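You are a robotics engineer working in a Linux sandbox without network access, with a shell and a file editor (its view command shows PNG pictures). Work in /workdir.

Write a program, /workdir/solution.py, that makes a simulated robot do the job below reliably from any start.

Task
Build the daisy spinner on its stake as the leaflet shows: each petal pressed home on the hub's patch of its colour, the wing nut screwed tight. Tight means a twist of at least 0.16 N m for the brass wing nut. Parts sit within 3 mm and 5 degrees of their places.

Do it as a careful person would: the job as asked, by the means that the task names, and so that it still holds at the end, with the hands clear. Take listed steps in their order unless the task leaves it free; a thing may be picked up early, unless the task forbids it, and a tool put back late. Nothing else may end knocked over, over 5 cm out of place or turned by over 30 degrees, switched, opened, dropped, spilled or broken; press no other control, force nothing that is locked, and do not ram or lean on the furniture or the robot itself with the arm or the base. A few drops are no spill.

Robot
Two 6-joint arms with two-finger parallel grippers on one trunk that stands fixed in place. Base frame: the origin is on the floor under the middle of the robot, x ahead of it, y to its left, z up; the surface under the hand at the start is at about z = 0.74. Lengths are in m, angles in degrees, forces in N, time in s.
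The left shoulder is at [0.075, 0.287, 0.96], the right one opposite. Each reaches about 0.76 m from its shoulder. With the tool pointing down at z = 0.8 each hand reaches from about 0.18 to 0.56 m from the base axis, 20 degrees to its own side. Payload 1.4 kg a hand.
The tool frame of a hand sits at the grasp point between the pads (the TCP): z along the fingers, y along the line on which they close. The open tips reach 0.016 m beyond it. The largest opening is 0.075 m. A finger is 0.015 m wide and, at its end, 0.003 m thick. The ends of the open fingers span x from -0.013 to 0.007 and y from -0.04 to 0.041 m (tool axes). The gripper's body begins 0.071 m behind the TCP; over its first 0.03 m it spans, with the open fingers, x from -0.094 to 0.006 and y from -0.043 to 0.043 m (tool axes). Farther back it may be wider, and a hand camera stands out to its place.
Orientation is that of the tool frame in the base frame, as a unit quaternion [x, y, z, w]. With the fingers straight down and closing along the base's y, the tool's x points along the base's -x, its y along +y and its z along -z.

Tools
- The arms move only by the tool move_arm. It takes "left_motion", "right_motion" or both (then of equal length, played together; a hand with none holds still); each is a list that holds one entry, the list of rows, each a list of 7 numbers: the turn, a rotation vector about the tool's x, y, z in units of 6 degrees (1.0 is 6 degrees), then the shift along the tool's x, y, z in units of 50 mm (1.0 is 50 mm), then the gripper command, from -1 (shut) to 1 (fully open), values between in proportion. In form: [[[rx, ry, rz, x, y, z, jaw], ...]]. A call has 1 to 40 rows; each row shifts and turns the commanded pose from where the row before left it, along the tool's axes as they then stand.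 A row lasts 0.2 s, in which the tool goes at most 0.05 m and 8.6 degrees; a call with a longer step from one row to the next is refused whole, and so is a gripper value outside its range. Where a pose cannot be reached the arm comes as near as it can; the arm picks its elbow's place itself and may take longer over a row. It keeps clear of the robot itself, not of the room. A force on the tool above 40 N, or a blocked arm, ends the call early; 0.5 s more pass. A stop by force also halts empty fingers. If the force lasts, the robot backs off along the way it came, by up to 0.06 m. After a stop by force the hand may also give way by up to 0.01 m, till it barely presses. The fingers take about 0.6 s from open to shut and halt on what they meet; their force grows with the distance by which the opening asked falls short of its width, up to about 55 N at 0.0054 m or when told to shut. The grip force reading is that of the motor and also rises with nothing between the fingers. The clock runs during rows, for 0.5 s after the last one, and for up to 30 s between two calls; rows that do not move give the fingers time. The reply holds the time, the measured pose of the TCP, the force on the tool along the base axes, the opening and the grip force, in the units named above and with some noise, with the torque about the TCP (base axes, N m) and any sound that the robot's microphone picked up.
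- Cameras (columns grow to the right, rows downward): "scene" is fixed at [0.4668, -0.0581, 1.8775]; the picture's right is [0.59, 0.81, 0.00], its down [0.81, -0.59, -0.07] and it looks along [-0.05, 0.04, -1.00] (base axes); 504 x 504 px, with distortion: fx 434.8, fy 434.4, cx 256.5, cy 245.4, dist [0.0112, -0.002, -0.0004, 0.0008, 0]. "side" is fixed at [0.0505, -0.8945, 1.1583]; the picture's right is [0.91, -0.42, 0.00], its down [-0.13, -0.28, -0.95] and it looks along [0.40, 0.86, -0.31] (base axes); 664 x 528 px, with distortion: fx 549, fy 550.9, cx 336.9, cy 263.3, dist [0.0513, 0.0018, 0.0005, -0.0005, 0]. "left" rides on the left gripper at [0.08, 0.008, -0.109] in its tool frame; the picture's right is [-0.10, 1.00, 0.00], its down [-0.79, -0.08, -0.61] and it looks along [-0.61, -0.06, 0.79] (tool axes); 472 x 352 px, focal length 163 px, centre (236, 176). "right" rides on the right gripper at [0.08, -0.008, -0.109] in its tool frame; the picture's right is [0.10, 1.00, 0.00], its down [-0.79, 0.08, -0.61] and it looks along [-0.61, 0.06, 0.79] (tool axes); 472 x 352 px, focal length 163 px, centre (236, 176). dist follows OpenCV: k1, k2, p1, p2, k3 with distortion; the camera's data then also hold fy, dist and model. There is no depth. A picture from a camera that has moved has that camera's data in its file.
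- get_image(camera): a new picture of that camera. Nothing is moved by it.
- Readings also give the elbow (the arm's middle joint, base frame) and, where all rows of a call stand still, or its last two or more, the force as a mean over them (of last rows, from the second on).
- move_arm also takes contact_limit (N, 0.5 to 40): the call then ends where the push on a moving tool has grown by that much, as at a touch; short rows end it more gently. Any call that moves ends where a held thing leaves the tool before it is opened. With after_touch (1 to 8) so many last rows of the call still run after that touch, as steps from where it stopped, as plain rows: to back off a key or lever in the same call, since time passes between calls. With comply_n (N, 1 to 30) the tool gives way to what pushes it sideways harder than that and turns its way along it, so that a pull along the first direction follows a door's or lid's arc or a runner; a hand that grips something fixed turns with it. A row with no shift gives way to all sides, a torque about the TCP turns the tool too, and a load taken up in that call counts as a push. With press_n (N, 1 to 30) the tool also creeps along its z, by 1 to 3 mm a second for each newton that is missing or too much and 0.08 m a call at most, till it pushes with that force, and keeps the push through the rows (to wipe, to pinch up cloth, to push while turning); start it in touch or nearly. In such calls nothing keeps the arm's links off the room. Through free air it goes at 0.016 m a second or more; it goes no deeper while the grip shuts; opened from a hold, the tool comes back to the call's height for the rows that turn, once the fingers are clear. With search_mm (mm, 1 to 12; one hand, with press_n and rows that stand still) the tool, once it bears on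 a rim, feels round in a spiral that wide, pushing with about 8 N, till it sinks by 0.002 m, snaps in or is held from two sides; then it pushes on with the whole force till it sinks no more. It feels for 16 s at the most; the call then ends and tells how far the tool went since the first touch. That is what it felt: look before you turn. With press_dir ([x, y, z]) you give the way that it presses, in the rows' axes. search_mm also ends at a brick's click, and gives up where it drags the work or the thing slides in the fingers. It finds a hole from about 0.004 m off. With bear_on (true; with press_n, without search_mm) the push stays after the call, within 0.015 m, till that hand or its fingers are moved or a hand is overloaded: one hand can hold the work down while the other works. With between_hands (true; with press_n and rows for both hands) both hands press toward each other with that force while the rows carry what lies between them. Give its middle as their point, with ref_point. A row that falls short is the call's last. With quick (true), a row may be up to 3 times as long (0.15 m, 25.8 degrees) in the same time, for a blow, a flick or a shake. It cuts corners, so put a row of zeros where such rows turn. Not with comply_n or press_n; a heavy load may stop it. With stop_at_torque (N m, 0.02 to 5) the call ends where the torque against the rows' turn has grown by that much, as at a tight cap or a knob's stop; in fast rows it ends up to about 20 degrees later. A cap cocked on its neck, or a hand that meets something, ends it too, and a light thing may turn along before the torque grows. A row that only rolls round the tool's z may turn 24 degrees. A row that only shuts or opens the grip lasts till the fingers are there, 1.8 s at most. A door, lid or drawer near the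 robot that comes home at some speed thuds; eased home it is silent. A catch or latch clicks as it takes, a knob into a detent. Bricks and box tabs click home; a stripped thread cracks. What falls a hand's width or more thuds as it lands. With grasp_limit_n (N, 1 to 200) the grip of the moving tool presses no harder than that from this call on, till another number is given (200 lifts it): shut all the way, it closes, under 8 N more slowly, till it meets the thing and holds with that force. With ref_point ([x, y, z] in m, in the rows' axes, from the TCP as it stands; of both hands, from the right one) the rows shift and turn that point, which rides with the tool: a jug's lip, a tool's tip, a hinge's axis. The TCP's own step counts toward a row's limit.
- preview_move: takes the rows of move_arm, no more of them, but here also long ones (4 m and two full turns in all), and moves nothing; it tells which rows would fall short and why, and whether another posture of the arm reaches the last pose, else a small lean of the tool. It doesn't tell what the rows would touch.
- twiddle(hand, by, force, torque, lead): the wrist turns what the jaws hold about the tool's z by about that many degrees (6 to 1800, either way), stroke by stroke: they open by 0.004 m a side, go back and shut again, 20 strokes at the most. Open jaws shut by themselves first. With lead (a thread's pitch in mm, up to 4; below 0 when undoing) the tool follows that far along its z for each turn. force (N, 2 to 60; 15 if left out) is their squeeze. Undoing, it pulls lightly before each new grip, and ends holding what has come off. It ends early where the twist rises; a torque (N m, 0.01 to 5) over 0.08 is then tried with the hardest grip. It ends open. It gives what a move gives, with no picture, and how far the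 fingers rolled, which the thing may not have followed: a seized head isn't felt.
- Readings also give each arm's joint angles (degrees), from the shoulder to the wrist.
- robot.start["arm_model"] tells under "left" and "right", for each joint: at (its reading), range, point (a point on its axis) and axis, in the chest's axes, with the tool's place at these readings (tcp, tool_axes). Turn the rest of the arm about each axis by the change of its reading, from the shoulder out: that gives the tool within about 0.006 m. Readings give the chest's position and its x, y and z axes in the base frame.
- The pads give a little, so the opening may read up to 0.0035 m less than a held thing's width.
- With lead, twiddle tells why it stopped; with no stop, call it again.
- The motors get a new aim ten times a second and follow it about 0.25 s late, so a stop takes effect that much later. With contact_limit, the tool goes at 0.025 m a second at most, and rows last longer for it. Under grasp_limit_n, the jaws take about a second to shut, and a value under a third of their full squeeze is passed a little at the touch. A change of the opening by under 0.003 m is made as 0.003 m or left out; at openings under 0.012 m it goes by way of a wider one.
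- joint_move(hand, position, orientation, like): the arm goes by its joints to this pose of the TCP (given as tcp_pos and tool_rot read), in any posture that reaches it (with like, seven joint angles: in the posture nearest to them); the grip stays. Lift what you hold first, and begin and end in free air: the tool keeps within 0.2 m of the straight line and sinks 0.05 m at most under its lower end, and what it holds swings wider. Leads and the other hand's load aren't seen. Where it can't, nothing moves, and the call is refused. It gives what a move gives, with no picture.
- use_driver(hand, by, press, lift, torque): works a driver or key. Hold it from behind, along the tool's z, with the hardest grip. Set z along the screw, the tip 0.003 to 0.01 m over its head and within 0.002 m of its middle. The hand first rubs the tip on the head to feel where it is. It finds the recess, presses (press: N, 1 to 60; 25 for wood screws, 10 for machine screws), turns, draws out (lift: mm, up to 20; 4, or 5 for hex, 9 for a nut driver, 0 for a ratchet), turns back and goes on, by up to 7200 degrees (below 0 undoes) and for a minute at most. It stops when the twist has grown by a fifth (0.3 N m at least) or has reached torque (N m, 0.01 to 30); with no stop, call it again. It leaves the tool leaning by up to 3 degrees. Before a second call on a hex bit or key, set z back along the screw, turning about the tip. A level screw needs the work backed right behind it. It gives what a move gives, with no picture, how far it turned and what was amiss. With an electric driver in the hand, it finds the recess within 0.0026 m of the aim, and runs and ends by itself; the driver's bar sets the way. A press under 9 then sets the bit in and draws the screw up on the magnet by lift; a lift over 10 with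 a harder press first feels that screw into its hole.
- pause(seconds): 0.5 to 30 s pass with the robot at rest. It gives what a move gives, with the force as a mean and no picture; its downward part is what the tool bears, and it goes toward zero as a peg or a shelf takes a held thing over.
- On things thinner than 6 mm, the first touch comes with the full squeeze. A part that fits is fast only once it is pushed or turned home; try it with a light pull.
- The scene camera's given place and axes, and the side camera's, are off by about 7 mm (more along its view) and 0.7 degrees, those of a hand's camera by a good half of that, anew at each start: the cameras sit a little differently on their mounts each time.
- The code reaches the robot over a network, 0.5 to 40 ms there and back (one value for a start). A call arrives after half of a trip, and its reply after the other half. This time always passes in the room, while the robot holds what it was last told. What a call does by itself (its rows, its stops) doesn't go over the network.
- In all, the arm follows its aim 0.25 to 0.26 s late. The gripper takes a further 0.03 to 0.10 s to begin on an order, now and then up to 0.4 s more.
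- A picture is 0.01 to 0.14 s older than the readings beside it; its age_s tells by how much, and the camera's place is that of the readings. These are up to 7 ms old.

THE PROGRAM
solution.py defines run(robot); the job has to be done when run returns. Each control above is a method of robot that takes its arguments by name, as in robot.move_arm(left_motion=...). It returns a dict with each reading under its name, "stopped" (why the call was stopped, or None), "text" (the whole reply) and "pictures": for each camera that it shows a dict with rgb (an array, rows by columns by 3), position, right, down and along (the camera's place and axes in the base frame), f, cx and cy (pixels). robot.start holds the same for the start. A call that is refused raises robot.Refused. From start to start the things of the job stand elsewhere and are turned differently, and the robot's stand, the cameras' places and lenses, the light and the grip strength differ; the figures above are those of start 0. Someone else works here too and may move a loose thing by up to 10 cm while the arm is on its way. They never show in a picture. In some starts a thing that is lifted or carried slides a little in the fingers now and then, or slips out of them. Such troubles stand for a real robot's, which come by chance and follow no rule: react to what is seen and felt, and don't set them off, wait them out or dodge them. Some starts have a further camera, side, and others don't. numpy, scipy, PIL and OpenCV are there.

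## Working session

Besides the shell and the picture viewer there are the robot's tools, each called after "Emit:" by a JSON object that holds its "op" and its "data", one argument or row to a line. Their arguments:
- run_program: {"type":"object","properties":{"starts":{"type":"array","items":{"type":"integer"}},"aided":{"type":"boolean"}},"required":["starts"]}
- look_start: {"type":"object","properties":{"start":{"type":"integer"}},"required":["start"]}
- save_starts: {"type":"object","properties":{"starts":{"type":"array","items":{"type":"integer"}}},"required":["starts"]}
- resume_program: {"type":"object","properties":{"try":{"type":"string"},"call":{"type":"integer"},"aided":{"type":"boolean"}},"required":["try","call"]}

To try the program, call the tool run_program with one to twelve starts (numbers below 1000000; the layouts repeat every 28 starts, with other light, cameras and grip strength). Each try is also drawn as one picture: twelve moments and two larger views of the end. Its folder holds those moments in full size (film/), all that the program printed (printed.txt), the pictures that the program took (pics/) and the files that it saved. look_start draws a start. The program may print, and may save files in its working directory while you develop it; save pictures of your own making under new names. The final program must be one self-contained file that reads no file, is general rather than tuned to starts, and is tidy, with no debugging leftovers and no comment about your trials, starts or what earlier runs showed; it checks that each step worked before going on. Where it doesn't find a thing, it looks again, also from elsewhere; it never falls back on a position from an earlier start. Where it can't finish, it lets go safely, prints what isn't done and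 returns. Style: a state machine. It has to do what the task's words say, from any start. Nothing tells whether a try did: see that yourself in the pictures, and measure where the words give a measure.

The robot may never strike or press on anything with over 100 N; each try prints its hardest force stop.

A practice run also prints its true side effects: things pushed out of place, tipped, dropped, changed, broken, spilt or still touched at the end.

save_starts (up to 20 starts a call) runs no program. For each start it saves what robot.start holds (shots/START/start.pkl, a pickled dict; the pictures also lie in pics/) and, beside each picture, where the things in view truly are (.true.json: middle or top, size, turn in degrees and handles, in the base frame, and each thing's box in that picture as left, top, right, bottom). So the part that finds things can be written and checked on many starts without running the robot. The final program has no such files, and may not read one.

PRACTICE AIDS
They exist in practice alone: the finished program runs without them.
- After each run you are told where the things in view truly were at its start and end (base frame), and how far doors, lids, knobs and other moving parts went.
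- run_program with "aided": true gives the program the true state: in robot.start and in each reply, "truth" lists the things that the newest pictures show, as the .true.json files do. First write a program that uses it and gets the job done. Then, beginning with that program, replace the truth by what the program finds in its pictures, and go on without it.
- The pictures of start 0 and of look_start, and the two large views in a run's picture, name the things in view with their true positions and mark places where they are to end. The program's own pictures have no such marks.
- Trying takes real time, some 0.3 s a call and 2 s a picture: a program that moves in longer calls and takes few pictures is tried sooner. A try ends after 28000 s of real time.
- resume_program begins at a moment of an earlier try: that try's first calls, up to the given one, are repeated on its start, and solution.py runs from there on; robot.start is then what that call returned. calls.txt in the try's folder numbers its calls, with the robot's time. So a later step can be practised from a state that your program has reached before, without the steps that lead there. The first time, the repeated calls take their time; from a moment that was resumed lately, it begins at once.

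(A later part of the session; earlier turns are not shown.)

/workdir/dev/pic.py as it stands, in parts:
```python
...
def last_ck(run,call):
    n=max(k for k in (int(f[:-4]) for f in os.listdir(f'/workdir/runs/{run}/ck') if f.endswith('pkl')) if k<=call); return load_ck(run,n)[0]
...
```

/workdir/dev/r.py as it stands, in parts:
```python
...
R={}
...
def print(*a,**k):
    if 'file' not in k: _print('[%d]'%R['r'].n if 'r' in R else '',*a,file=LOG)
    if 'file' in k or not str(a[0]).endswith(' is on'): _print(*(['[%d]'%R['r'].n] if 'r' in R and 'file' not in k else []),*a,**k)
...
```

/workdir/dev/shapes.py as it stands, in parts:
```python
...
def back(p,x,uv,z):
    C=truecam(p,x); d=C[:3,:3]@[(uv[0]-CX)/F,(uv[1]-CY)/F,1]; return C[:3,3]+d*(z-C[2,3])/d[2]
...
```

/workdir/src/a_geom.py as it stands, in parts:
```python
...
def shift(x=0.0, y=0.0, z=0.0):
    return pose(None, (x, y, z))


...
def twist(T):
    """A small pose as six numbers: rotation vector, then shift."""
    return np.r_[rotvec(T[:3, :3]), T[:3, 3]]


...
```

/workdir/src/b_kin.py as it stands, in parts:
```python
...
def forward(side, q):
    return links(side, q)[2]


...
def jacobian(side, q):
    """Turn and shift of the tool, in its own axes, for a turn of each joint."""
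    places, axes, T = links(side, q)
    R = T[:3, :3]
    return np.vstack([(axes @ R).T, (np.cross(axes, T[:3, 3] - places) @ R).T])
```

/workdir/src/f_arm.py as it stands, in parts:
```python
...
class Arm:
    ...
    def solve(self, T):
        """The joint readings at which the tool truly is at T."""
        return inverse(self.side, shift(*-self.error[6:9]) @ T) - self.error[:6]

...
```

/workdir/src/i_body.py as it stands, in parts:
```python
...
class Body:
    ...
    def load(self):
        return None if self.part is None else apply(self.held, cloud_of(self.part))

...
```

```bash
cd /workdir && cat src/m_job.py dev/r.py dev/pic.py dev/sh.py dev/lg.sh dev/ed.py dev/build.sh dev/dev.sh dev/d.py
```

```text
# ------------------------------------------------------- the state machine

SWEEP = ((0.27, 0.1), (0.3, 0.33), (0.5, 0.35), (0.62, 0.12))
MOST_STEPS, MOST_SETBACKS, MOST_STROKES = 500, 12, 45


class Job:
    """Each state is a method that does one step, checks it and returns the next state."""

    def __init__(self, robot):
        self.robot, self.scene = robot, Scene()
        self.spinner = Spinner(self.scene)
        self.hands = Builder(robot, self.scene, self.spinner)
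        self.part, self.aside, self.plan = None, False, None
        self.banned, self.waiting, self.moved_aside = set(), [], []
        self.setbacks, self.strokes, self.tight, self.just_searched = 0, 0, False, False

    def run(self):
        state = self.wake
        for _ in range(MOST_STEPS):
            state = self.step(state)
            if state is None:
                break
        self.step(self.withdraw)
        self.report()

    def step(self, state):
        try:
            return state()
        except (Setback, self.robot.Refused) as trouble:
            print(f'{state.__name__}: {trouble}')
            self.setbacks += 1
            return self.recover if self.setbacks <= MOST_SETBACKS else None

    # getting ready

    def wake(self):
        for arm in self.hands.arms:
            arm.find_mount()
            self.hands.stow(arm)
        return self.find_stake

    def find_stake(self):
        picture = self.hands.overview()
        if self.scene.find_stand([picture]) < SEEN:
            raise Setback('the stake was not found')
        self.scene.survey(LOOSE, [picture])
        return self.calibrate

    def calibrate(self):
        for arm in self.hands.arms:
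            if arm.table_colour is None:
                self.hands.use(arm)
                self.hands.calibrate()
        return self.choose if all(name in self.scene.places for name in LOOSE) else self.search

    def search(self):
        """Looks for missing things from above, and then with each hand's camera."""
        self.hands.use(None)
        self.scene.places.pop('something', None)
        self.scene.survey(self.spinner.loose, [self.hands.overview()])
        self.just_searched = True
        for arm in self.hands.arms:
            for x, y in SWEEP:
                missing = [name for name in self.spinner.loose if name not in self.scene.places]
                if missing:
                    self.hands.use(arm)
                    point = np.array([x, y * SIDES[arm.side], TABLE])
                    self.scene.survey(missing, self.hands.views(ring(0.05, 0, 6) + point, (0.26, 0.32), 2))
        if self.spinner.due not in self.scene.places:
            raise Setback(f'the {self.spinner.due} was not found')
        return self.choose

    # deciding

    def choose(self):
        due = self.spinner.due
        if due is None:
            return None if self.tight else self.run_nut
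        if due not in self.scene.places:
            return self.search
        if due in PATCHES and abs(self.spinner.turn_needed(due)) > 8 * DEG:
            return self.turn_hub
        self.part, self.aside, self.waiting = due, False, []
        if due == 'hub':
            for name in ORDER[1:]:
                if name in self.scene.places and self.moved_aside.count(name) < 3 and self.under_rotor(name):
                    self.part, self.aside = name, True
                    break
        return self.study

    def under_rotor(self, name):
        """Whether a part could no longer be picked up once the parts before it are built in."""
        T, places = self.scene.places[name], self.scene.without(*ORDER)
        if np.linalg.norm(apply(T, SHAPES[name].middle) - self.spinner.axle(0)) > 0.28:
            return False
        rotor = {'hub': self.spinner.hub_for(name)} if name == ORDER[1] else {'rotor': places['stake']}
        if Relief(rotor).depths(T[None], cloud_of(name), ((4, -10),))[0, 0] > 0:
            return True
        return not Route(name, self.hands.arms, {**places, **rotor}, [], {}).can_take(T)

    def route(self, *without):
        return Route(self.part, self.hands.arms, self.scene.without(self.part, *without),
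                     self.spinner.goals(self.part), self.spinner.outlook(self.part))

    def study(self):
        """Looks closely at the chosen part and at what lies around it."""
        name, hands, T = self.part, self.hands, self.scene.places[self.part]
        middle = apply(T, SHAPES[name].middle)
        hands.use(min(hands.arms, key=lambda arm: np.linalg.norm(middle - TURRET * (1, SIDES[arm.side], 1)) - 0.07 * (arm is hands.arm)))
        pictures = hands.views(apply(T, cloud_of(name)[::len(cloud_of(name)) // 12]), (0.19, 0.23, 0.28), 2, [name])
        self.scene.update(name, pictures, thorough=True)
        if name not in self.scene.places:
            return self.search
        if np.linalg.norm(apply(self.scene.places[name], SHAPES[name].middle) - middle) > 0.04:
            return self.choose
        near = {other: self.scene.places[other] for other in self.scene.near(name, middle, 0.14) if other in self.spinner.loose}
        self.scene.survey(near, pictures)
        if not self.just_searched and any(other not in self.scene.places for other in near):
            return self.search
        self.scene.places.update({**near, **self.scene.places})
        self.just_searched = False
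        return self.decide

    def decide(self):
        """Plans to take the part; else to drag it to where it can be taken; else to clear away what hinders that."""
        name, places = self.part, self.scene.places
        T = places[name]
        near = [other for other in self.scene.near(name, apply(T, SHAPES[name].middle), 0.12)
                if other in ORDER and other in self.spinner.loose and other not in self.waiting]
        hindrances = [other for other in near if covers(other, name, places)]
        if not hindrances:
            route = self.route()
            cost, *self.plan = route.best_take(T, self.aside, self.banned)
            if np.isfinite(cost):
                return self.take
            cost, *self.plan = route.best_slide(T, self.aside)
            if np.isfinite(cost):
                return self.drag
            for other in near:
                route = self.route(other)
                if route.can_take(T) or np.isfinite(route.best_slide(T, self.aside)[0]):
                    hindrances.append(other)
                    break
        if not hindrances:
            self.banned.clear()
            raise Setback(f'there is no way to get hold of the {name}')
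        self.waiting.append(name)
        self.part, self.aside = hindrances[0], True
        return self.study

    # moving parts

    def drag(self):
        arm, tool, by = self.plan
        self.hands.use(arm)
        self.hands.drag(self.part, tool, by)
        self.banned.clear()
        return self.study

    def take(self):
        arm, grip, stance = self.plan
        self.hands.use(arm)
        self.banned.add((arm, grip))
        self.hands.take(self.part, grips_for(self.part)[grip], stance)
        self.banned.clear()
        return self.carry

    def carry(self):
        """Goes on to build the held part in, or sets it down where it can be taken better."""
        hands, route = self.hands, self.route()
        grip = replace(hands.grip, pose=inv(hands.held))
        try:
            goal, drop, rest = route.best_put(hands.arm, grip, self.aside)
        except Setback:
            goal, drop, rest = route.best_put(hands.arm, hands.grip, True)
        if goal is not None:
            self.plan = route.goals[goal][0][:3, :3]
            return self.build_petal if self.part in PATCHES else self.build_on_axle
        if not hands.set_down(drop, rest):
            return self.carry
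        self.moved_aside.append(self.part)
        return self.search if 'something' in self.scene.places else self.choose

    # building

    def built(self, seat):
        self.spinner.built.append(self.part)
        self.setbacks = 0
        print(f'the {self.part} is on')
        self.hands.let_go(seat)

    def build_on_axle(self):
        hands = self.hands
        self.built(hands.start_nut(self.plan) if self.part == 'nut' else hands.thread_on(self.plan))
        if self.part != 'nut':
            self.spinner.track([hands.arm.look()])
        return self.choose

    def turn_hub(self):
        hands, by = self.hands, self.spinner.turn_needed(self.spinner.due)
        hands.use(min(hands.arms, key=lambda arm: hands.pushing_strokes(arm, np.clip(by, -1.7, 1.7))[0] + 2 * (arm is not hands.arm)))
        hands.arm.opening = 0.0
        hands.look_at_spinner()
        by = self.spinner.turn_needed(self.spinner.due)
        if abs(by) > 8 * DEG:
            hands.turn_hub(np.clip(by, -1.7, 1.7))
        return self.choose

    def build_petal(self):
        hands, snaps = self.hands, self.hands.arm.snaps
        try:
            hands.press_petal(hands.seat_petal(), snaps)
        finally:
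            if hands.arm.snaps > snaps:
                self.built(self.scene.places['hub'] @ mounting(self.part))
        if hands.part is not None:
            raise Setback(f'the {self.part} petal did not snap home')
        self.spinner.track([hands.arm.look()])
        return self.choose

    def run_nut(self):
        hands = self.hands
        if hands.nut_pitch is None:
            _, arm, *self.plan = max(((min(high - low, 195 * DEG) - 0.5 * pitch, arm, pitch, low, high) for arm in hands.arms
                                      for pitch, (low, high) in hands.yaw_ranges(arm).items()), key=lambda option: option[0])
            hands.use(arm)
        self.strokes += 1
        if self.strokes > MOST_STROKES:
            print('the nut does not come home')
            return None
        return self.tighten if hands.run_nut(*self.plan) else self.run_nut

    def tighten(self):
        hands = self.hands
        hands.see_nut()
        options = hands.tightening_grips()
        if options:
            _, arm, pitch, yaw, low = min(options, key=lambda option: option[0])
            if arm is not hands.arm:
                hands.leave_nut()
                hands.use(arm)
            self.tight = hands.tighten_nut(pitch, yaw, low) > TIGHT_TWIST
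        hands.leave_nut()
        return self.choose

    # troubles, and the end

    def recover(self):
        """Gets the hand free and goes on from what is known."""
        hands = self.hands
        if 'stake' not in self.scene.places:
            return self.find_stake
        if hands.arm is not None:
            hands.leave_nut()
            if hands.part is not None and not hands.holding():
                hands.part = None
            if hands.part is None and hands.arm.opening == 0 and hands.arm.width > 0.004:
                hands.arm.grip(hands.arm.width + 0.008)
            if hands.relief().lack(hands.arm.pose[None], (hands.arm.width,), (PASSING,), hands.load())[0, 0] > 0:
                hands.rise(0.04)
        if hands.part is not None:
            self.aside = True
            return self.carry
        return self.calibrate

    def withdraw(self):
        """Sets down what is still held, and takes the hands away."""
        hands = self.hands
        hands.leave_nut()
        if hands.holding():
            self.aside = True
            self.carry()
        hands.use(None)

    def report(self):
        missing = [name for name in ORDER if name not in self.spinner.built]
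        if missing:
            print('not done: not built in are', ', '.join(missing))
        elif not self.tight:
            print('not done: the wing nut is not tight')
        else:
            print('the daisy spinner is built')


def run(robot):
    Job(robot).run()
"""dev run harness: log.txt with details, checkpoints ck/<call>.pkl at each state; RESUME=(run,call) goes on from one"""
exec(open('/workdir/dev/d.py').read())
import io, resource, traceback
LOG=open('log.txt','w',buffering=1) if START is not None else sys.stdout
def log(*a): print(*a,file=LOG)
def fmt(v):
    if isinstance(v,np.ndarray) and v.shape==(4,4): return str(ypr(v).round(1))
    if isinstance(v,(float,np.floating)): return '%.4g'%v
    if isinstance(v,(tuple,list)): return '('+','.join(fmt(x) for x in v[:4])+')'
    if isinstance(v,(str,bool,int,type(None),np.bool_)): return str(v)
    if isinstance(v,Arm): return v.side
    return '.'
R={}
def trace(cls,name,extra=None):
    if START is None: return
    f=getattr(cls,name)
    def g(self,*a,**k):
        pre=extra(self,a,None) if extra else None
        r=f(self,*a,**k); log('   [%d] %s %s -> %s %s'%(R['r'].n,name,' '.join(fmt(x) for x in a if fmt(x).strip('(.,)')),fmt(r),extra(self,a,pre) if extra else '')); return r
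    setattr(cls,name,g)
def _held(s,a,pre): return s.held if pre is None else 'chg %s plan %s w%.1f'%(tw(inv(pre)@s.held).round(1),tw(s.grip.pose@s.held).round(1),s.arm.width*1000)
trace(Hands,'check_hold',_held)
trace(Spinner,'track',lambda s,a,pre:'' if pre is None else fmt(s.places['hub' if s.built else 'stake']))
trace(Scene,'update',lambda s,a,pre:'' if pre is None else fmt(s.places.get(a[0])))
trace(Scene,'bare'); trace(Hands,'sight'); trace(Builder,'hop'); trace(Builder,'release_nut'); trace(Builder,'tighten_nut'); trace(Builder,'see_nut',lambda s,a,pre:'' if pre is None else fmt(s.scene.places['nut']))
trace(Route,'best_take'); trace(Route,'best_slide'); trace(Route,'best_put'); trace(Arm,'find_mount')
trace(Arm,'grip',lambda s,a,pre:'' if pre is None else 'w%.1f'%(s.width*1000))
def _mv(s,a,pre): return '' if pre is None else 'miss %s F%s'%(((apply(s.pose,TIP*Z)-apply(a[0],TIP*Z))*1000).round(1),s.force.round())
_move=Arm.move
def move(s,T,pace=0.1,free=True):
    _move(s,T,pace,free)
    if not free: log('   [%d] down %s'%(R['r'].n,_mv(s,[T],1)))
Arm.move=move
_settle=Arm.settle
def settle(s,T,*a):
    n=R['r'].n; _settle(s,T,*a); log('   [%d] settle x%d %s'%(R['r'].n,R['r'].n-n,_mv(s,[T],1)))
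Arm.settle=settle
_look=Arm.look
def look(s):
    p=_look(s); os.makedirs('ck',exist_ok=True); open('ck/pics.txt','a').write('%d %.5f %s\n'%(R['r'].n,s.width,' '.join('%.6f'%v for v in p.pose.ravel()))); return p
Arm.look=look
exec(open('/workdir/dev/pic.py').read())
class Spy2(Spy):
    def __getattr__(s,name):
        def f(**k):
            r=getattr(s.r,name)(**k); s.n+=1; s.last=r; s.t=r.get('time_s',s.__dict__.get('t',0))
            s.truth.update({t['name']:t for t in r.get('truth',[])})
            if r.get('stopped') or 'heard' in r['text']: log('   ! [%d]'%s.n,r.get('stopped'),r.get('heard'),[l for l in r['text'].split('\n') if 'heard' in l])
            return r
        return f
class Pk(pickle.Pickler):
    def persistent_id(s,o):
        if isinstance(o,Spy): return 'robot'
        if isinstance(o,type) and globals().get(o.__name__) is o and o.__module__ not in ('builtins','numpy'): return o.__name__
class Un(pickle.Unpickler):
    def persistent_load(s,i): return R.get('r') if i=='robot' else globals()[i]
def load_ck(run,call): return Un(open(f'/workdir/runs/{run}/ck/{call}.pkl','rb')).load()
_step=Job.step; SEQ=[]; STOP=None
def step(job,state):
    r=R['r']; os.makedirs('ck',exist_ok=True); job.hands.arms and [setattr(a,'reply',{k:v for k,v in a.reply.items() if k!='pictures'}) for a in job.hands.arms]
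    if not os.path.exists(f'ck/{r.n}.pkl'): Pk(open(f'ck/{r.n}.pkl','wb')).dump((job,state.__name__))
    log('== %d t%.0f cpu%.0f %s %s%s %s'%(r.n,r.__dict__.get('t',0),time.process_time(),state.__name__,job.part,' aside'*job.aside,job.hands.arm and job.hands.arm.side))
    if STOP and STOP(job,state): return None
    return _step(job,state)
Job.step=step
_print=print
def print(*a,**k):
    if 'file' not in k: _print('[%d]'%R['r'].n if 'r' in R else '',*a,file=LOG)
    if 'file' in k or not str(a[0]).endswith(' is on'): _print(*(['[%d]'%R['r'].n] if 'r' in R and 'file' not in k else []),*a,**k)
def summary(robot):
    if not robot.truth or STOP: return
    robot.get_image(camera='scene'); t=robot.truth; h=t['spinner hub']; out=[]
    for c in ORDER[1:7]:
        p=t[c+' petal']; d=rot(-Z*(h['yaw']+PATCHES[c])*DEG)@(np.array(p['centre'])-h['centre'])*1000
        out.append('%s %.0f/%.0f/%.0f/%d'%(c[0],d[0]-78,d[1],d[2]-7,(p['yaw']-h['yaw']+180)%360-180))
    s=' '.join(out)+' nutz %.0f'%((t['brass wing nut']['centre'][2]-0.83)*1000); log('SUM',s); _print(s)
if START is None: print=_print
RESUME=None
def run(robot):
    R['r']=robot=Spy2(robot)
    try:
        if RESUME is None: Job(robot).run()
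        else:
            robot.n=RESUME[1]; job,name=load_ck(*RESUME); job.wake=getattr(job,name); job.run()
    except Exception:
        traceback.print_exc(); traceback.print_exc(file=LOG)
    try: summary(robot)
    except Exception as e: _print('no summary',repr(e))
    _print('cpu %.0f mem %d'%(time.process_time(),resource.getrusage(resource.RUSAGE_SELF).ru_maxrss/1024))
"""pictures of a run by call number"""
def pic_files(run):
    calls=[l.split() for l in open(f'/workdir/runs/{run}/calls.txt') if l[0].isdigit()]
    ns=[int(c[0]) for c in calls if c[3]=='get_image']
    fs=sorted((f for f in glob.glob(f'/workdir/runs/{run}/pics/*.png') if not f.split('/')[-1].startswith('000')),key=lambda f:int(f.split('/')[-1].split('_')[0]))
    return dict(zip(ns,fs))
def show(run,calls,cols=3,sc=1,box=None):
    F=pic_files(run); ims=[]
    for n in calls:
        im=np.array(Image.open(F[n]).convert('RGB')); im=im[box[1]:box[3],box[0]:box[2]] if box else im
        im=cv2.resize(im,None,fx=sc,fy=sc,interpolation=cv2.INTER_CUBIC); cv2.putText(im,str(n),(4,16),0,0.5,(255,255,0),1); ims.append(im)
    tile(ims,min(cols,len(ims)))
def last_ck(run,call):
    n=max(k for k in (int(f[:-4]) for f in os.listdir(f'/workdir/runs/{run}/ck') if f.endswith('pkl')) if k<=call); return load_ck(run,n)[0]
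def replay(run,call,job=None,width=None):
    """the Picture of a call, posed as the program would have it (without the turret's play)"""
    f=pic_files(run)[call]; d=from_file(f)
    if 'scene' in f: return Picture(d,camera_pose(d))
    job=job or last_ck(run,call); arm=[a for a in job.hands.arms if a.side in f.split('/')[-1]][0]
    meta=f'/workdir/runs/{run}/ck/pics.txt'; M={int(l.split()[0]):np.array(l.split()[1:],float) for l in open(meta)} if os.path.exists(meta) else {}
    if call in M: width,P=M[call][0],M[call][1:].reshape(4,4)
    else: P=arm.true_pose(inverse(arm.side,camera_pose(d)@inv(MOUNTS[arm.side])),0)@arm.mount
    p=Picture(d,P,[(hand_shape_seen(arm.width if width is None else width),inv(arm.mount))],arm.table_colour); p.tool=P@inv(arm.mount); return p
exec(open('/workdir/dev/h.py').read()); exec(open('/workdir/dev/pic.py').read())
a=sys.argv; show(a[1],eval('['+a[2]+']'),int(a[3]) if len(a)>3 else 3,float(a[4]) if len(a)>4 else 1,eval(a[5]) if len(a)>5 else None)
#!/bin/bash
# lg.sh run from to [grep -v pattern]: log lines between two call numbers
awk -v a=$2 -v b=$3 '{ if (match($0,/^== [0-9]+/)) n=substr($0,4,RLENGTH-3)+0; else if (match($0,/\[[0-9]+\]/)) n=substr($0,RSTART+1,RLENGTH-2)+0; if (n>=a && n<=b) print }' /workdir/runs/$1/log.txt | grep -v "${4:-^\$}" | sed 's/  */ /g; s/\[ /[/g' | cut -c1-${W:-170}
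def sub(f,a,b,n=1):
    f='/workdir/'+(f if '/' in f else [g for g in __import__('glob').glob('src/*.py') if g[4]==f][0])
    s=open(f).read(); assert s.count(a)>=1,(f,'missing',a[:60]); assert n!=1 or s.count(a)==1,(f,'several',a[:60]); open(f,'w').write(s.replace(a,b))
def cut(f,a,b,new=''):
    """replace from the start of a up to the start of b"""
    f='/workdir/'+(f if '/' in f else [g for g in __import__('glob').glob('src/*.py') if g[4]==f][0])
    s=open(f).read(); assert s.count(a)==1,(f,s.count(a),a[:60]); i=s.index(a); j=len(s) if b is None else s.index(b,i+1); open(f,'w').write(s[:i]+new+s[j:])
#!/bin/bash
# concatenates src into solution.py
cd /workdir; python3 - <<'P'
import glob
open('solution.py','w').write('\n\n\n'.join(open(f).read().strip('\n') for f in sorted(glob.glob('src/*.py')))+'\n')
P
python3 -c "exec(open('/workdir/solution.py').read())" && wc -l solution.py
#!/bin/bash
echo "exec(open('/workdir/dev/r.py').read())" > /workdir/solution.py; [ -n "$1" ] && echo "$1" >> /workdir/solution.py; cd /workdir; python3 -c "exec(open('solution.py').read())"
"""dev: helpers that go with the final modules"""
exec(open('/workdir/dev/h.py').read())
def stake_truth(t):
    a=(t['yaw']+90)*DEG; return pose(rot(Z*a),(t['centre'][0],t['centre'][1],TABLE))@shift(0.1175)
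def petal_truth(t):
    col=t['name'].split()[0]; return pose(rot(Z*(t['yaw']+PATCHES[col])*DEG)@rot(-X*t['tilt']*DEG),t['centre'])@shift(-0.049,0,-0.0073)
def world(tr):
    W={'robot':np.eye(4)}; W['stake']=W['cradle']=stake_truth(tr['spinner stake'])
    for n,t in tr.items():
        c=np.array(t['centre']); R=rot(Z*t['yaw']*DEG)
        if n.endswith(' petal'): W[n.split()[0]]=petal_truth(t)
        elif 'rack' in n: W[('first' if 'left' in n else 'second')+' rack']=pose(R,(*c[:2],TABLE))
        elif 'hub' in n: W['hub']=pose(R,(*c[:2],TABLE))
        elif 'centre' in n: W['centre']=pose(R,(*c[:2],c[2]-0.008))
        elif 'nut' in n: W['nut']=pose(R@rot(X*90*DEG),c)@shift(z=-0.0125)
        elif 'leaflet' in n: W['leaflet']=pose(R@rot(Z*90*DEG),(*c[:2],TABLE))@shift(-0.0965)
    return W
TR=pickle.load(open('/workdir/dev/truths.pkl','rb'))
START=int(os.getcwd().split('start')[-1]) if '_start' in os.getcwd() else None
def pack(p,width=0.075):
    d=dict(p.__dict__); d['shares']={}; d['rgb']=np.clip(np.round(p.rgb*(p.table_colour/TABLE_COLOUR)),0,255).astype(np.uint8); d['blockers']=[(None,T) for s,T in p.blockers]; d['width']=width; return d
def unpack(d):
    p=Picture.__new__(Picture); p.__dict__.update(d); p.rgb=(p.rgb*(TABLE_COLOUR/p.table_colour)).astype(np.float32); p.shares={}; p.blockers=[(hand_shape_seen(d['width']),T) for s,T in d['blockers']]; return p
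PARTS=['hub','yellow','orange','red','purple','blue','green','centre','nut']
import json
def from_file(f,tc=None):
    d=json.load(open(f[:-4]+'.json')); d['rgb']=np.array(Image.open(f).convert('RGB')); return d
```

```bash
cd /workdir && cat dev/h.py dev/t12.py dev/t13.py dev/t_plan3.py; ls runs | tr '\n' ' '; python3 -c "
import pickle
TR=pickle.load(open('dev/truths.pkl','rb'))
print(type(TR), list(TR.keys())[:50])
for k,v in TR[0].items(): print(k,v)
"
```

```text
"""dev harness: the src modules, a logging robot, drawing"""
import glob, pickle, time, sys, os
for _f in sorted(glob.glob('/workdir/src/*.py')): exec(compile(open(_f).read(),_f,'exec'))
np.set_printoptions(precision=2, suppress=True, linewidth=190)
from PIL import Image
def down(yaw,pitch=0,p=(0,0,0),roll=0): return pose(rot(Z*yaw)@rot(X*roll)@rot(-Y*pitch)@np.diag([-1.,1,-1]),p)
def tw(T): v=twist(T); return np.r_[np.degrees(v[:3]),v[3:]*1000]
def ypr(T): return np.r_[Rotation.from_matrix(T[:3,:3]).as_euler('ZYX',degrees=True),T[:3,3]*1000]
def overlay(pic,items,half=None,size=440,at=None):
    uvs=[Edges(s,T,pic,[o for o in items if o[0] is not s]).pixels for s,T in items]; u=uvs[0] if len(uvs[0]) else pic.centre[None]
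    c=(u.max(0)+u.min(0))/2 if at is None else pic.project(np.array([at]))[0]; h=half or (u.max(0)-u.min(0)).max()/2+10; sc=size/2/h
    A=np.array([[sc,0,-(c[0]-h)*sc],[0,sc,-(c[1]-h)*sc]]); im=cv2.warpAffine(np.clip(pic.rgb,0,255).astype(np.uint8),A,(size,size),flags=cv2.INTER_CUBIC)
    for uv,col in zip(uvs,[(0,255,255),(255,0,255),(0,0,0)]*5):
        for p in uv@A[:,:2].T+A[:,2]: cv2.circle(im,(int(p[0]*16),int(p[1]*16)),12,col,-1,cv2.LINE_AA,4)
    return im
def tile(ims,cols,f='/workdir/view/a.png'):
    ims=ims+[ims[0]*0]*(-len(ims)%cols); Image.fromarray(np.vstack([np.hstack(ims[i:i+cols]) for i in range(0,len(ims),cols)])).save(f)
class Spy:
    """passes calls on; keeps the newest truth and counts calls"""
    def __init__(s,r): s.r=r; s.start=r.start; s.Refused=r.Refused; s.n=0; s.truth={t['name']:t for t in r.start.get('truth',[])}; s.last=None
    def __getattr__(s,name):
        def f(**k):
            r=getattr(s.r,name)(**k); s.n+=1; s.last=r
            s.truth.update({t['name']:t for t in r.get('truth',[])})
            for l in r['text'].split('\n'):
                if any(w in l for w in ('sound','heard','click','thud','crack','left the','slid')): print('   !',s.n,l[:200])
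            return r
        return f
def slim(p):
    import copy; q=copy.copy(p); q.shares={}; q.rgb=q.rgb.astype(np.float16); q.blockers=[(None,T) for s,T in p.blockers]; return q.__dict__
def fat(d):
    p=Picture.__new__(Picture); p.__dict__.update(d); p.rgb=p.rgb.astype(np.float32); p.shares={}; p.blockers=[(hand_shape_seen(d.get('width',0.075)),T) for s,T in d['blockers']]; return p
exec(open('/workdir/dev/d.py').read())
ims=[]
for s in (0,1,4,5,7,8,9,11):
    d=from_file(f'shots/{s}/pics/000_scene.png'); p=Picture(d,camera_pose(d)); S=stake_truth(TR[s]['spinner stake'])
    g=np.stack(np.meshgrid(np.arange(0.5,-0.6,-0.005),np.arange(0.9,-0.9,-0.005),0,indexing='ij'),3)[:,:,0]
    im=np.clip(sample(p.rgb,p.project(apply(S,g.reshape(-1,3))).reshape(*g.shape[:2],2)),0,255).astype(np.uint8).copy()
    for x in (0,-0.2,-0.3,-0.4): cv2.line(im,(0,int((0.5-x)/0.005)),(12,int((0.5-x)/0.005)),(255,0,0))
    for y in (-.6,-.3,0,.3,.6): cv2.line(im,(int((0.9-y)/0.005),0),(int((0.9-y)/0.005),8),(255,0,0))
    cv2.putText(im,str(s),(20,20),0,0.6,(255,255,0),2); ims.append(im)
tile(ims,3)
exec(open('/workdir/dev/r.py').read())
import re
ims=[]
for run in ['037_start1','038_start2','038_start6','038_start7','038_start10']:
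    L=open(f'/workdir/runs/{run}/log.txt').read(); seg=L[L.index('build_on_axle hub'):]; seg=seg[:seg.index('] hop')+60]
    calls=[int(x) for x in re.findall(r'\[(\d+)\] check_hold',seg)]; job=last_ck(run,calls[0]); S=job.scene.places['stake']
    P=[replay(run,c,job) for c in calls]
    for p in P: p.blockers.append((SHAPES['hub'],inv(job.hands.arm.mount)@job.hands.held))
    print(run,calls,re.findall(r'track +-> (.*)',seg),re.findall(r'hop .*',L)[:2]); print('  prior',ypr(S))
    top=lambda T:(apply(T,0.089*Z)*1000)
    C=fit(SHAPES[STAND],S,P,leeway(1,2,6,4),COARSE)[0]; C=fit(SHAPES['cradle'],C,P,leeway(1,2,6,4),FINE,[(SHAPES['stake'],C)])[0]
    T=fit(SHAPES['stake'],C,P,leeway(0.3,0.5,2,0.3),(FINE[0],*FINE),[(SHAPES['cradle'],C)])[0]
    print('  crad ',ypr(C),top(C),[round(likeness(SHAPES['cradle'],C,p,[(SHAPES['stake'],C)])[0],2) for p in P]); print('  stake',ypr(T),top(T))
    ims+=[overlay(p,[(SHAPES['stake'],T),(SHAPES['cradle'],C)],55,260,apply(T,0.04*Z)) for p in P]
tile(ims,4)
exec(open('/workdir/dev/d.py').read())
class FA(Arm):
    def __init__(s,side): s.side=side; s.error=USUAL_ERROR.copy()
ARMS=[FA(h) for h in SIDES]
SEAT=shift(0.0291,0,0.0118)
def goals_for(n,W):
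    S=W['stake']; G={k:W[k] for k in ('robot','stake','cradle','leaflet') if k in W}
    if n in PATCHES: G['hub']=S@shift(z=0.036); return [(S@shift(z=0.036)@turn(Z,math.pi)@SEAT,0)],G
    z={'hub':0.036,'centre':0.06,'nut':0.089}[n]
    if n!='hub': G['rotor']=S@shift(z=-0.008)
    return [(S@shift(z=z)@turn(Z,a*DEG),0) for a in range(0,360,15)],G
CASES={0:['nut'],5:['nut'],8:['nut','red'],2:['orange'],4:['orange'],9:['orange','red'],14:['orange'],15:['orange'],18:['orange'],10:['red'],23:['red'],11:['yellow'],12:['purple'],13:['centre'],19:['centre'],24:['hub'],27:['blue']}
if __name__=='__main__':
  for k,ns in CASES.items():
    W=world(TR[k])
    for n in ns:
        t0=time.time(); g,G=goals_for(n,W); r=Route(n,ARMS,{m:T for m,T in W.items() if m!=n},g,G); c=r.best_take(W[n],False)[0]; c2,a,tool,S=r.best_slide(W[n],False)
        print(k,n,ypr(W[n]).round(),'take',c,'slide %.1f'%c2,*(() if a is None else (a.side,'lean %.0f'%(angle_between(tool[:3,2],-Z)/DEG),(apply(inv(W[n]),apply(tool,[0,0,TIP]))*1000).round(),(S[:2,3]*1000).round())),'%.1fs'%(time.time()-t0),flush=True)
003_start1 004_start1 005_start1 006_start3 006_start34 006_start6 007_start1 008_start1 009_start1 010_start1 010_start12 010_start19 010_start3 011_start1 012_start1 013_start1 014_start1 015_start1 016_start1 017_start1 018_start1 019_start1 020_start1 021_start1 022_start1 023_start1 024_start1 025_start1 026_start1 027_start1 028_start1 029_start1 030_start1 031_start1 032_start0 032_start35 033_start30 033_start32 033_start33 033_start35 033_start36 033_start37 033_start38 033_start39 033_start46 033_start47 033_start51 033_start52 034_start1 035_start1 036_start1 037_start1 038_start0 038_start10 038_start2 038_start3 038_start4 038_start5 038_start6 038_start7 038_start8 038_start9 039_start7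 040_start7 041_start7 <class 'dict'> [0, 1, 2, 3, 4, 5, 6, 7, 8, 9, 10, 11, 12, 13, 14, 15, 16, 17, 18, 19, 20, 21, 22, 23, 24, 25, 26, 27, 28, 29, 30, 31, 32, 33, 34, 35, 36, 37, 38, 39]
spinner hub {'name': 'spinner hub', 'centre': [0.299, 0.151, 0.752], 'size': [0.088, 0.088, 0.024], 'yaw': -141.0, 'tilt': 0, 'foot_top_z': [0.74, 0.764], 'box': [246, 92, 286, 133]}
daisy centre {'name': 'daisy centre', 'centre': [0.432, -0.106, 0.748], 'size': [0.056, 0.056, 0.016], 'yaw': 140.0, 'tilt': 0, 'foot_top_z': [0.74, 0.756], 'box': [163, 159, 183, 177]}
red petal {'name': 'red petal', 'centre': [0.607, -0.091, 0.748], 'size': [0.122, 0.043, 0.025], 'yaw': 127.0, 'tilt': 13, 'foot_top_z': [0.73, 0.766], 'box': [196, 201, 206, 212]}
orange petal {'name': 'orange petal', 'centre': [0.548, 0.245, 0.771], 'size': [0.075, 0.11, 0.025], 'yaw': 25.0, 'tilt': 0, 'foot_top_z': [0.758, 0.783], 'box': [274, 194, 289, 200]}
yellow petal {'name': 'yellow petal', 'centre': [0.332, -0.228, 0.748], 'size': [0.075, 0.11, 0.025], 'yaw': 65.0, 'tilt': 13, 'foot_top_z': [0.723, 0.773], 'box': [93, 114, 131, 160]}
green petal {'name': 'green petal', 'centre': [0.604, 0.093, 0.748], 'size': [0.122, 0.043, 0.025], 'yaw': 137.0, 'tilt': 13, 'foot_top_z': [0.73, 0.766], 'box': [233, 195, 259, 217]}
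blue petal {'name': 'blue petal', 'centre': [0.646, -0.323, 0.748], 'size': [0.075, 0.11, 0.025], 'yaw': 137.0, 'tilt': 13, 'foot_top_z': [0.722, 0.774], 'box': [120, 208, 133, 219]}
purple petal {'name': 'purple petal', 'centre': [0.483, 0.251, 0.771], 'size': [0.075, 0.11, 0.025], 'yaw': 145.0, 'tilt': 0, 'foot_top_z': [0.758, 0.783], 'box': [278, 178, 287, 184]}
brass wing nut {'name': 'brass wing nut', 'centre': [0.469, 0.051, 0.748], 'size': [0.046, 0.017, 0.025], 'yaw': 112.0, 'tilt': 90, 'foot_top_z': [0.74, 0.757], 'box': [223, 171, 237, 182]}
spinner stake {'name': 'spinner stake', 'centre': [0.408, 0.0, 0.787], 'size': [0.03, 0.265, 0.083], 'yaw': -90.0, 'tilt': 0, 'foot_top_z': [0.746, 0.829], 'box': [196, 109, 220, 212]}
right petal rack {'name': 'right petal rack', 'centre': [0.517, -0.266, 0.754], 'size': [0.12, 0.18, 0.029], 'yaw': -87.0, 'tilt': 0, 'foot_top_z': [0.74, 0.769], 'box': [98, 167, 155, 213]}
left petal rack {'name': 'left petal rack', 'centre': [0.484, 0.242, 0.754], 'size': [0.12, 0.18, 0.029], 'yaw': 85.0, 'tilt': 0, 'foot_top_z': [0.74, 0.769], 'box': [270, 147, 326, 198]}
```

View /workdir/start0/pics/000_scene.png

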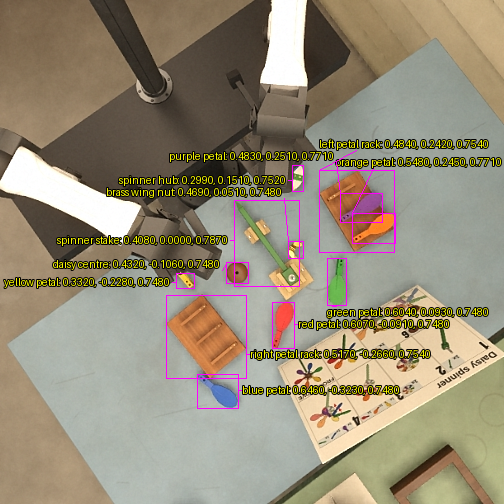

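```bash
cd /workdir && cat solution.py; cat runs/041_start7/log.txt | cut -c1-220 | head -40; cat runs/040_start7/log.txt | cut -c1-220 | head -30; grep -h SUM runs/03[78]*/log.txt; python3 - <<'P'
exec(open('/workdir/dev/r.py').read())
for s in (0,2,3,4,5,6,7,8,9,10):
    j=last_ck(f'038_start{s}',120)
    for a in j.hands.arms: print(s,a.side,np.degrees(a.error[:6]).round(1),(a.error[6:9]*1000).round())
P
```

```text
exec(open('/workdir/dev/r.py').read())
def run(robot):
    R['r']=robot=Spy2(robot)
    job=last_ck('038_start7',130); arm=job.hands.arm; arm.take(robot.start); arm.command=arm.read_pose
    def watch(tag):
        robot.get_image(camera='left'); m=apply(job.hands.held_at(),0.012*Z)
        return '%s q%s tcp%s err%s F%s'%(tag,np.degrees(arm.joints[1:4]).round(1),(arm.read_pose[:3,3]*1000).round(),((robot.truth['spinner hub']['centre']-m)*1000).round(),arm.force.round())
    q0=np.radians([-35,55,-45,62,14,70])
    for e in (0,-15,-25,-30,-35,-40,-45,-50,-55,-45,-35,-25,0):
        q=q0.copy(); q[2]=e*DEG; q[1]=(52-(e+45)*0.58)*DEG; q[3]=75*DEG-q[1]-q[2]
        try: arm.follow(arm.arc(q))
        except Setback as s: print(s)
        a=watch('%d cmd%s'%(e,np.degrees(inverse('left',arm.command))[1:4].round(1))); arm.play([arm.command]*8); print(a,'|',watch(''))
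[4] 0 cmd[24.2 -0.7 48.5] q[25.5 -0.4 49.5] tcp[455. 120. 928.] err[ -1. -18.  -1.] F[ 0. -1. -0.] |  q[25.5 -0.4 49.5] tcp[455. 120. 928.] err[ -1. -18.  -1.] F[-0. -0. -1.]
[8] -15 cmd[ 34.6 -15.5  55.3] q[ 34.  -15.   55.3] tcp[486.  97. 935.] err[ -0. -16.  -1.] F[-2.  2. -1.] |  q[ 34.  -15.1  55.3] tcp[487.  97. 935.] err[ -0. -16.  -1.] F[-2.  1. -1.]
[12] -25 cmd[ 40.6 -25.5  59.6] q[ 40.1 -25.2  59.6] tcp[505.  85. 935.] err[ -2. -16.  -1.] F[-1.  1. -1.] |  q[ 40.1 -25.2  59.6] tcp[505.  85. 935.] err[ -2. -16.  -1.] F[-2.  1. -1.]
[16] -30 cmd[ 43.7 -30.4  61.7] q[ 43.8 -31.4  62.5] tcp[515.  80. 935.] err[ -2. -16.  -1.] F[-1.  1. -1.] |  q[ 43.8 -31.5  62.5] tcp[515.  80. 935.] err[ -3. -16.  -1.] F[-2.  1. -1.]
[20] -35 cmd[ 46.4 -35.2  63.5] q[ 46.1 -35.1  63.7] tcp[522.  76. 934.] err[ -3. -15.  -1.] F[-2.  1. -1.] |  q[ 46.1 -35.2  63.7] tcp[522.  76. 934.] err[ -3. -15.  -1.] F[-2.  1. -1.]
[24] -40 cmd[ 49.3 -40.1  65.7] q[ 49.1 -40.3  65.9] tcp[528.  68. 933.] err[ -4. -14.  -2.] F[-2.  2. -2.] |  q[ 49.1 -40.3  65.9] tcp[528.  68. 933.] err[ -4. -15.  -2.] F[-2.  1. -1.]
[28] -45 cmd[ 52.2 -45.   67.8] q[ 51.9 -44.4  67.5] tcp[535.  68. 929.] err[ -5. -14.  -3.] F[-1.  2. -1.] |  q[ 51.9 -44.8  67.7] tcp[535.  68. 931.] err[ -5. -14.  -3.] F[-2.  1. -1.]
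[32] -50 cmd[ 55.1 -50.2  70.1] q[ 55.2 -50.4  70.4] tcp[538.  60. 928.] err[ -7. -12.  -4.] F[-2.  3. -2.] |  q[ 55.2 -50.8  70.5] tcp[539.  60. 930.] err[ -8. -11.  -5.] F[-2.  1. -1.]
[36] -55 cmd[ 57.9 -55.1  72. ] q[ 57.4 -54.4  70. ] tcp[550.  56. 930.] err[-12.  -8. -10.] F[-2.  2. -1.] |  q[ 57.4 -55.   70. ] tcp[552.  55. 932.] err[-11. -10.  -5.] F[-3.  2. -1.]
[40] -45 cmd[ 50.8 -44.4  67.4] q[ 53.9 -47.2  69.8] tcp[532.  64. 924.] err[  5. -20.  14.] F[ 2. -2.  1.] |  q[ 53.6 -46.6  69. ] tcp[533.  63. 924.] err[ -6. -13.  -6.] F[ 3. -2.  0.]
[44] -35 cmd[ 44.8 -34.2  62.9] q[ 46.5 -35.7  64.4] tcp[521.  74. 933.] err[ -3. -16.  -3.] F[ 1. -1.  1.] |  q[ 46.5 -35.7  64.4] tcp[521.  75. 933.] err[ -3. -16.  -3.] F[ 2. -1. -0.]
[48] -25 cmd[ 38.8 -23.9  58.5] q[ 40.4 -25.2  59.7] tcp[506.  88. 933.] err[ -2. -17.  -2.] F[ 2. -2.  1.] |  q[ 40.4 -25.1  59.7] tcp[506.  88. 933.] err[ -2. -16.  -2.] F[ 1. -1. -0.]
[52] 0 cmd[24.3  1.1 48. ] q[25.6 -0.2 49.6] tcp[453. 120. 925.] err[ -2. -18.  -1.] F[ 0. -2. -0.] |  q[25.6 -0.2 49.6] tcp[453. 120. 925.] err[ -2. -18.  -1.] F[ 1. -1. -0.]
[12] as is cmd [ 63.7 -59.5  68.7] elbow [-60.2 -59.8 -59.6 -59.5 -59.2 -59.  -59.1 -59.3 -59.1 -59.  -59.  -58.9] ptp [0.6 1.3 1.7] hubz [0.82, 0.817, 0.816, 0.815, 0.815, 0.814, 0.814, 0.814, 0.814, 0.815, 0.815, 0.815
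[19] -40 cmd [ 50.8 -39.8  61.4] elbow [-46.9 -46.7 -46.3 -46.4 -46.7 -46.7] ptp [1.  0.6 0.7] hubz [0.878, 0.879, 0.881, 0.884, 0.885, 0.885] F [ 2.1 -1.3  0. ]
[26] -50 cmd [ 57.1 -50.4  61.2] elbow [-57.9 -57.6 -58.4 -58.3 -58.5 -58.4] ptp [0.3 0.9 1.4] hubz [0.856, 0.857, 0.857, 0.856, 0.855, 0.854] F [-3.3  3.  -1. ]
[33] -55 cmd [ 57.9 -54.3  60.9] elbow [-57.7 -57.4 -56.8 -56.7 -56.4 -56.3] ptp [0.5 1.4 1.4] hubz [0.798, 0.792, 0.789, 0.786, 0.784, 0.783] F [-21.9  17.3  -8.9]
   ! [34] stopped in row 1 (left hand): the arm was blocked; the commanded pose is now the measured one None []
[34] the left arm was stopped: stopped in row 1 (left hand): the arm was blocked; the commanded pose is now the measured one
[40] -59 cmd [ 64.9 -53.7  58.7] elbow [-54.5 -54.6 -55.  -54.8 -54.9 -54.9] ptp [0.4 0.5 1.2] hubz [0.776, 0.776, 0.776, 0.778, 0.779, 0.781] F [ 0.6 -0.5 -0.8]
[47] -62 cmd [ 61.1 -61.9  61.4] elbow [-57.3 -56.9 -56.9 -56.5 -56.1 -55.9] ptp [0.1 1.4 0.2] hubz [0.871, 0.871, 0.871, 0.871, 0.871, 0.871] F [-9.7  5.9 -3.5]
   ! [48] stopped in row 3 (left hand): the arm was blocked; the commanded pose is now the measured one None []
[48] the left arm was stopped: stopped in row 3 (left hand): the arm was blocked; the commanded pose is now the measured one
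[54] -64 cmd [ 64.5 -54.2  62.8] elbow [-54.5 -54.5 -54.5 -54.7 -54.7 -54.3] ptp [0.7 0.4 0.5] hubz [0.822, 0.822, 0.822, 0.821, 0.822, 0.822] F [ 3.2 -1.4  0.7]
[61] -55 cmd [ 57.9 -55.2  60.9] elbow [-56.2 -56.1 -56.1 -56.1 -56.1 -56.1] ptp [0.  0.1 0.1] hubz [0.923, 0.921, 0.92, 0.918, 0.916, 0.915] F [ 1.3 -1.7  0.2]
[68] -45 cmd [ 53.1 -44.1  61.9] elbow [-43.2 -43.2 -43.2 -43.4 -43.6 -43.7] ptp [0.2 0.5 0.2] hubz [0.902, 0.9, 0.899, 0.898, 0.898, 0.898] F [ 2.  -0.3  0.7]
SUM y 89/-342/-11/-154 o -132/261/12/166 r 56/182/-11/-69 p -214/-159/12/-74 b -600/-269/-11/-82 g -314/-88/-707/-158 nutz -82
SUM y -0/1/0/-1 o -1/-3/0/-2 r -1/-2/0/-2 p -2/3/0/2 b -1/-3/1/-1 g 0/-1/0/0 nutz 0
SUM y 0/4/1/2 o -1/-1/0/0 r -0/-2/0/-2 p -2/2/0/0 b -1/-2/0/0 g 1/-1/0/-1 nutz 0
SUM y 4/159/-11/-167 o 128/336/-11/138 r -75/-215/9/-74 p -348/-8/-11/-22 b 162/-53/-11/-28 g -190/-351/-11/-97 nutz -82
SUM y 353/167/-11/22 o -349/126/-11/46 r -601/189/-1/72 p -20/-157/-11/-96 b 93/-359/-11/-107 g 101/-182/-11/177 nutz -82
SUM y 398/-416/-10/160 o 158/-239/-750/20 r -21/380/-9/-50 p -215/-118/12/-73 b -215/-82/-11/-156 g 50/-17/12/47 nutz -82
SUM y -0/2/0/0 o -1/-2/0/0 r 0/0/0/1 p -1/3/0/2 b -0/-1/1/1 g -0/1/1/2 nutz 0
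SUM y -176/-98/-120/-147 o 127/-180/-97/-28 r -280/170/-120/170 p -89/264/-97/92 b 106/-300/-120/27 g -269/-193/-97/-148 nutz -82
SUM y -250/-384/-5/152 o -162/56/-750/23 r 149/66/-11/-89 p -280/-81/12/-129 b -498/194/-9/68 g 110/3/-8/67 nutz -82
SUM y -156/-255/-11/152 o 279/-85/-11/-133 r 35/-126/71/-72 p -40/383/-11/63 b -55/373/-11/175 g -128/-157/12/-54 nutz -82
0 left [-0.3  0.1  0.5  0.2 -1.1 -1.4] [ 8. 18.  2.]
0 right [-0.4  0.1  0.4 -2.  -1.4  2.9] [-8. 11.  5.]
2 left [ 0.5 -0.1  0.7  1.7 -0.6  2.3] [4. 9. 3.]
2 right [ 0.6 -0.1  0.3 -0.2 -0.9 -1.6] [-3.  9.  1.]
3 left [-1.6  0.3 -0.7 -4.5  1.2 -2.5] [-31.  16.   3.]
3 right [-1.1  0.3 -0.1 -2.1  0.3  2.9] [-27.   6.   3.]
4 left [-0.6  0.2 -0.  -1.8  0.  -2.3] [-7. 13.  4.]
4 right [-0.4 -1.8  1.6 -3.7 -0.9  1.1] [-18.  11.  -1.]
5 left [ 0.4 -0.   0.5  4.3 -0.4 -0.8] [26.  2. -0.]
5 right [-0.3  0.2  0.6 -0.1  2.3 -3.2] [12. -4.  3.]
6 left [-1.  -0.   0.3  0.   2.4 -1.9] [-2. 10.  2.]
6 right [-0.3 -0.2  0.6 -1.7 -0.8  0.7] [-12.  10.   3.]
7 left [ 0.4 -0.2  0.6  7.6 -1.2 -1.1] [34. 21. -5.]
7 right [-0.1  0.5 -0.  -0.4  0.8  2.4] [-0. 10.  3.]
8 left [ 0.5 -0.3  0.5 -0.3  0.1  0.1] [ -1. -26.   1.]
8 right [-0.   1.  -0.6  1.6  1.  -2.1] [  7. -29.   3.]
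9 left [-0.3  0.2  0.2  2.  -1.9  1.4] [ 1. -7.  2.]
9 right [ 0.1  0.   0.2 -1.3 -1.1 -5.3] [-19. -12.   2.]
10 left [-0.9 -0.5  1.   0.5  2.2 -0.7] [  5. -17.   2.]
10 right [ 0.1  0.2  0.3  0.8 -1.4 -0.6] [  1. -14.   2.]
```

```bash
cd /workdir && cat > dev/t14.py <<'P'
exec(open('/workdir/dev/r.py').read())
from scipy.optimize import least_squares
HOME=np.radians([0,10,0,80,0,0])
def tp(side,q,slack,e,lam,off):
    q=q.copy(); q[0]-=slack*e[9]; q1=q+e[:6]
    if lam is None: return shift(*e[6:9])@forward(side,q1)
    st=forward(side,HOME)[:3,3]-forward(side,HOME+e[:6])[:3,3]
    qq=q1 if off else q
    J=jacobian(side,qq); R=forward(side,qq)[:3,:3]; W=np.r_[[0.3]*3,[1]*3]; J=J*W[:,None]
    d=np.linalg.solve(J.T@J+lam**2*np.eye(6),J.T@np.r_[0,0,0,R.T@st])
    return shift(*(e[6:9]-st))@forward(side,q1+d)
for s in (0,2,3,4,5,6,7,8,9,10):
    j=last_ck(f'038_start{s}',120)
    for a in j.hands.arms:
        out=[]
        for lam,off in ((None,0),(0.001,1),(0.02,1),(0.04,1)):
            def f(x):
                e=USUAL_ERROR+x*ERROR_SPREAD
                return np.r_[np.concatenate([w@twist(back@tp(a.side,q,sl,e,lam,off)@held) for q,sl,held,back,w in a.sightings]),x]
            r=least_squares(f,(a.error-USUAL_ERROR)/ERROR_SPREAD); out.append(2*r.cost)
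        st=forward(a.side,HOME)[:3,3]-forward(a.side,HOME+a.error[:6])[:3,3]
        print(s,a.side,len(a.sightings),'st',(st*1000).round(),'rest',((a.error[6:9]-st)*1000).round(),'chi',np.array(out).round(),'elb',np.degrees([x[0][2] for x in a.sightings]).round())
P
python3 dev/t14.py
```

```text
0 left 7 st [3. 6. 2.] rest [ 5. 12.  0.] chi [31. 31. 31. 30.] elb [-19. -39. -41.  -1.   7.   2. -34.]
0 right 7 st [-7.  4.  3.] rest [-1.  8.  1.] chi [34. 35. 34. 32.] elb [-24. -42. -45.  -4.   4.   1. -38.]
2 left 7 st [10. -2.  1.] rest [-7. 12.  2.] chi [43. 59. 59. 63.] elb [-32. -53. -54.  13.  19.  16. -11.]
2 right 7 st [0. 1. 1.] rest [-3.  8.  0.] chi [23. 23. 24. 25.] elb [-40. -58. -19.  12.  17.  16. -14.]
3 left 7 st [-22.   6.   1.] rest [-9. 10.  2.] chi [35. 65. 51. 36.] elb [ -8. -29. -32.  22.  26.  27.  -1.]
3 right 7 st [-10.   2.   2.] rest [-18.   4.   1.] chi [37. 37. 37. 38.] elb [-32. -21. -23. -15.  -5. -11. -21.]
4 left 7 st [-8.  5.  2.] rest [1. 8. 2.] chi [47. 48. 48. 49.] elb [-43. -28. -30. -19. -11. -14. -26.]
4 right 7 st [-8.  4.  0.] rest [-9.  7. -2.] chi [92. 93. 89. 84.] elb [-27. -19. -20. -12.  -4.  -6. -61.]
5 left 7 st [20. -0. -2.] rest [6. 2. 2.] chi [32. 43. 46. 54.] elb [-21. -27. -29.   5.  11.   9. -23.]
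5 right 7 st [ 1. -3.  3.] rest [11. -1. -0.] chi [69. 69. 69. 69.] elb [-38. -24. -22. -55. -39. -36. -22.]
6 left 7 st [ 1. -1.  1.] rest [-4. 11.  1.] chi [41. 41. 41. 42.] elb [-62. -34. -33.   2.   7.   6. -29.]
6 right 7 st [-5.  3.  3.] rest [-7.  7.  0.] chi [33. 33. 32. 31.] elb [-23. -36. -39.  19.  25.  21.  -5.]
7 left 7 st [34.  2. -7.] rest [-0. 18.  2.] chi [ 60. 104. 110. 126.] elb [-16. -18. -21.  29.  36.  28.   7.]
7 right 7 st [-2. -3.  2.] rest [ 2. 13.  1.] chi [33. 34. 33. 32.] elb [-48. -21. -22. -15.  -7.  -9. -20.]
8 left 7 st [ 1. -3.  0.] rest [ -2. -23.   1.] chi [43. 43. 43. 43.] elb [-23. -38. -35.   0.   2.   8. -30.]
8 right 7 st [ 4. -1.  1.] rest [  3. -27.   2.] chi [56. 51. 54. 56.] elb [-26. -22. -19. -49. -38. -31. -65.]
9 left 7 st [ 9.  6. -1.] rest [ -8. -13.   3.] chi [41. 42. 42. 42.] elb [-47. -23. -23.   9.  13.  14. -18.]
9 right 7 st [-5.  7.  2.] rest [-15. -19.   1.] chi [113. 112. 112. 111.] elb [-44. -40. -43. -33. -24. -26. -42.]
10 left 7 st [ 6. -2.  1.] rest [ -1. -15.   1.] chi [37. 39. 40. 42.] elb [-26. -36. -32.  21.  24.  26.  -1.]
10 right 7 st [4. 4. 1.] rest [ -3. -18.   1.] chi [26. 29. 30. 34.] elb [-56. -31. -31.   3.   7.   9. -27.]
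```

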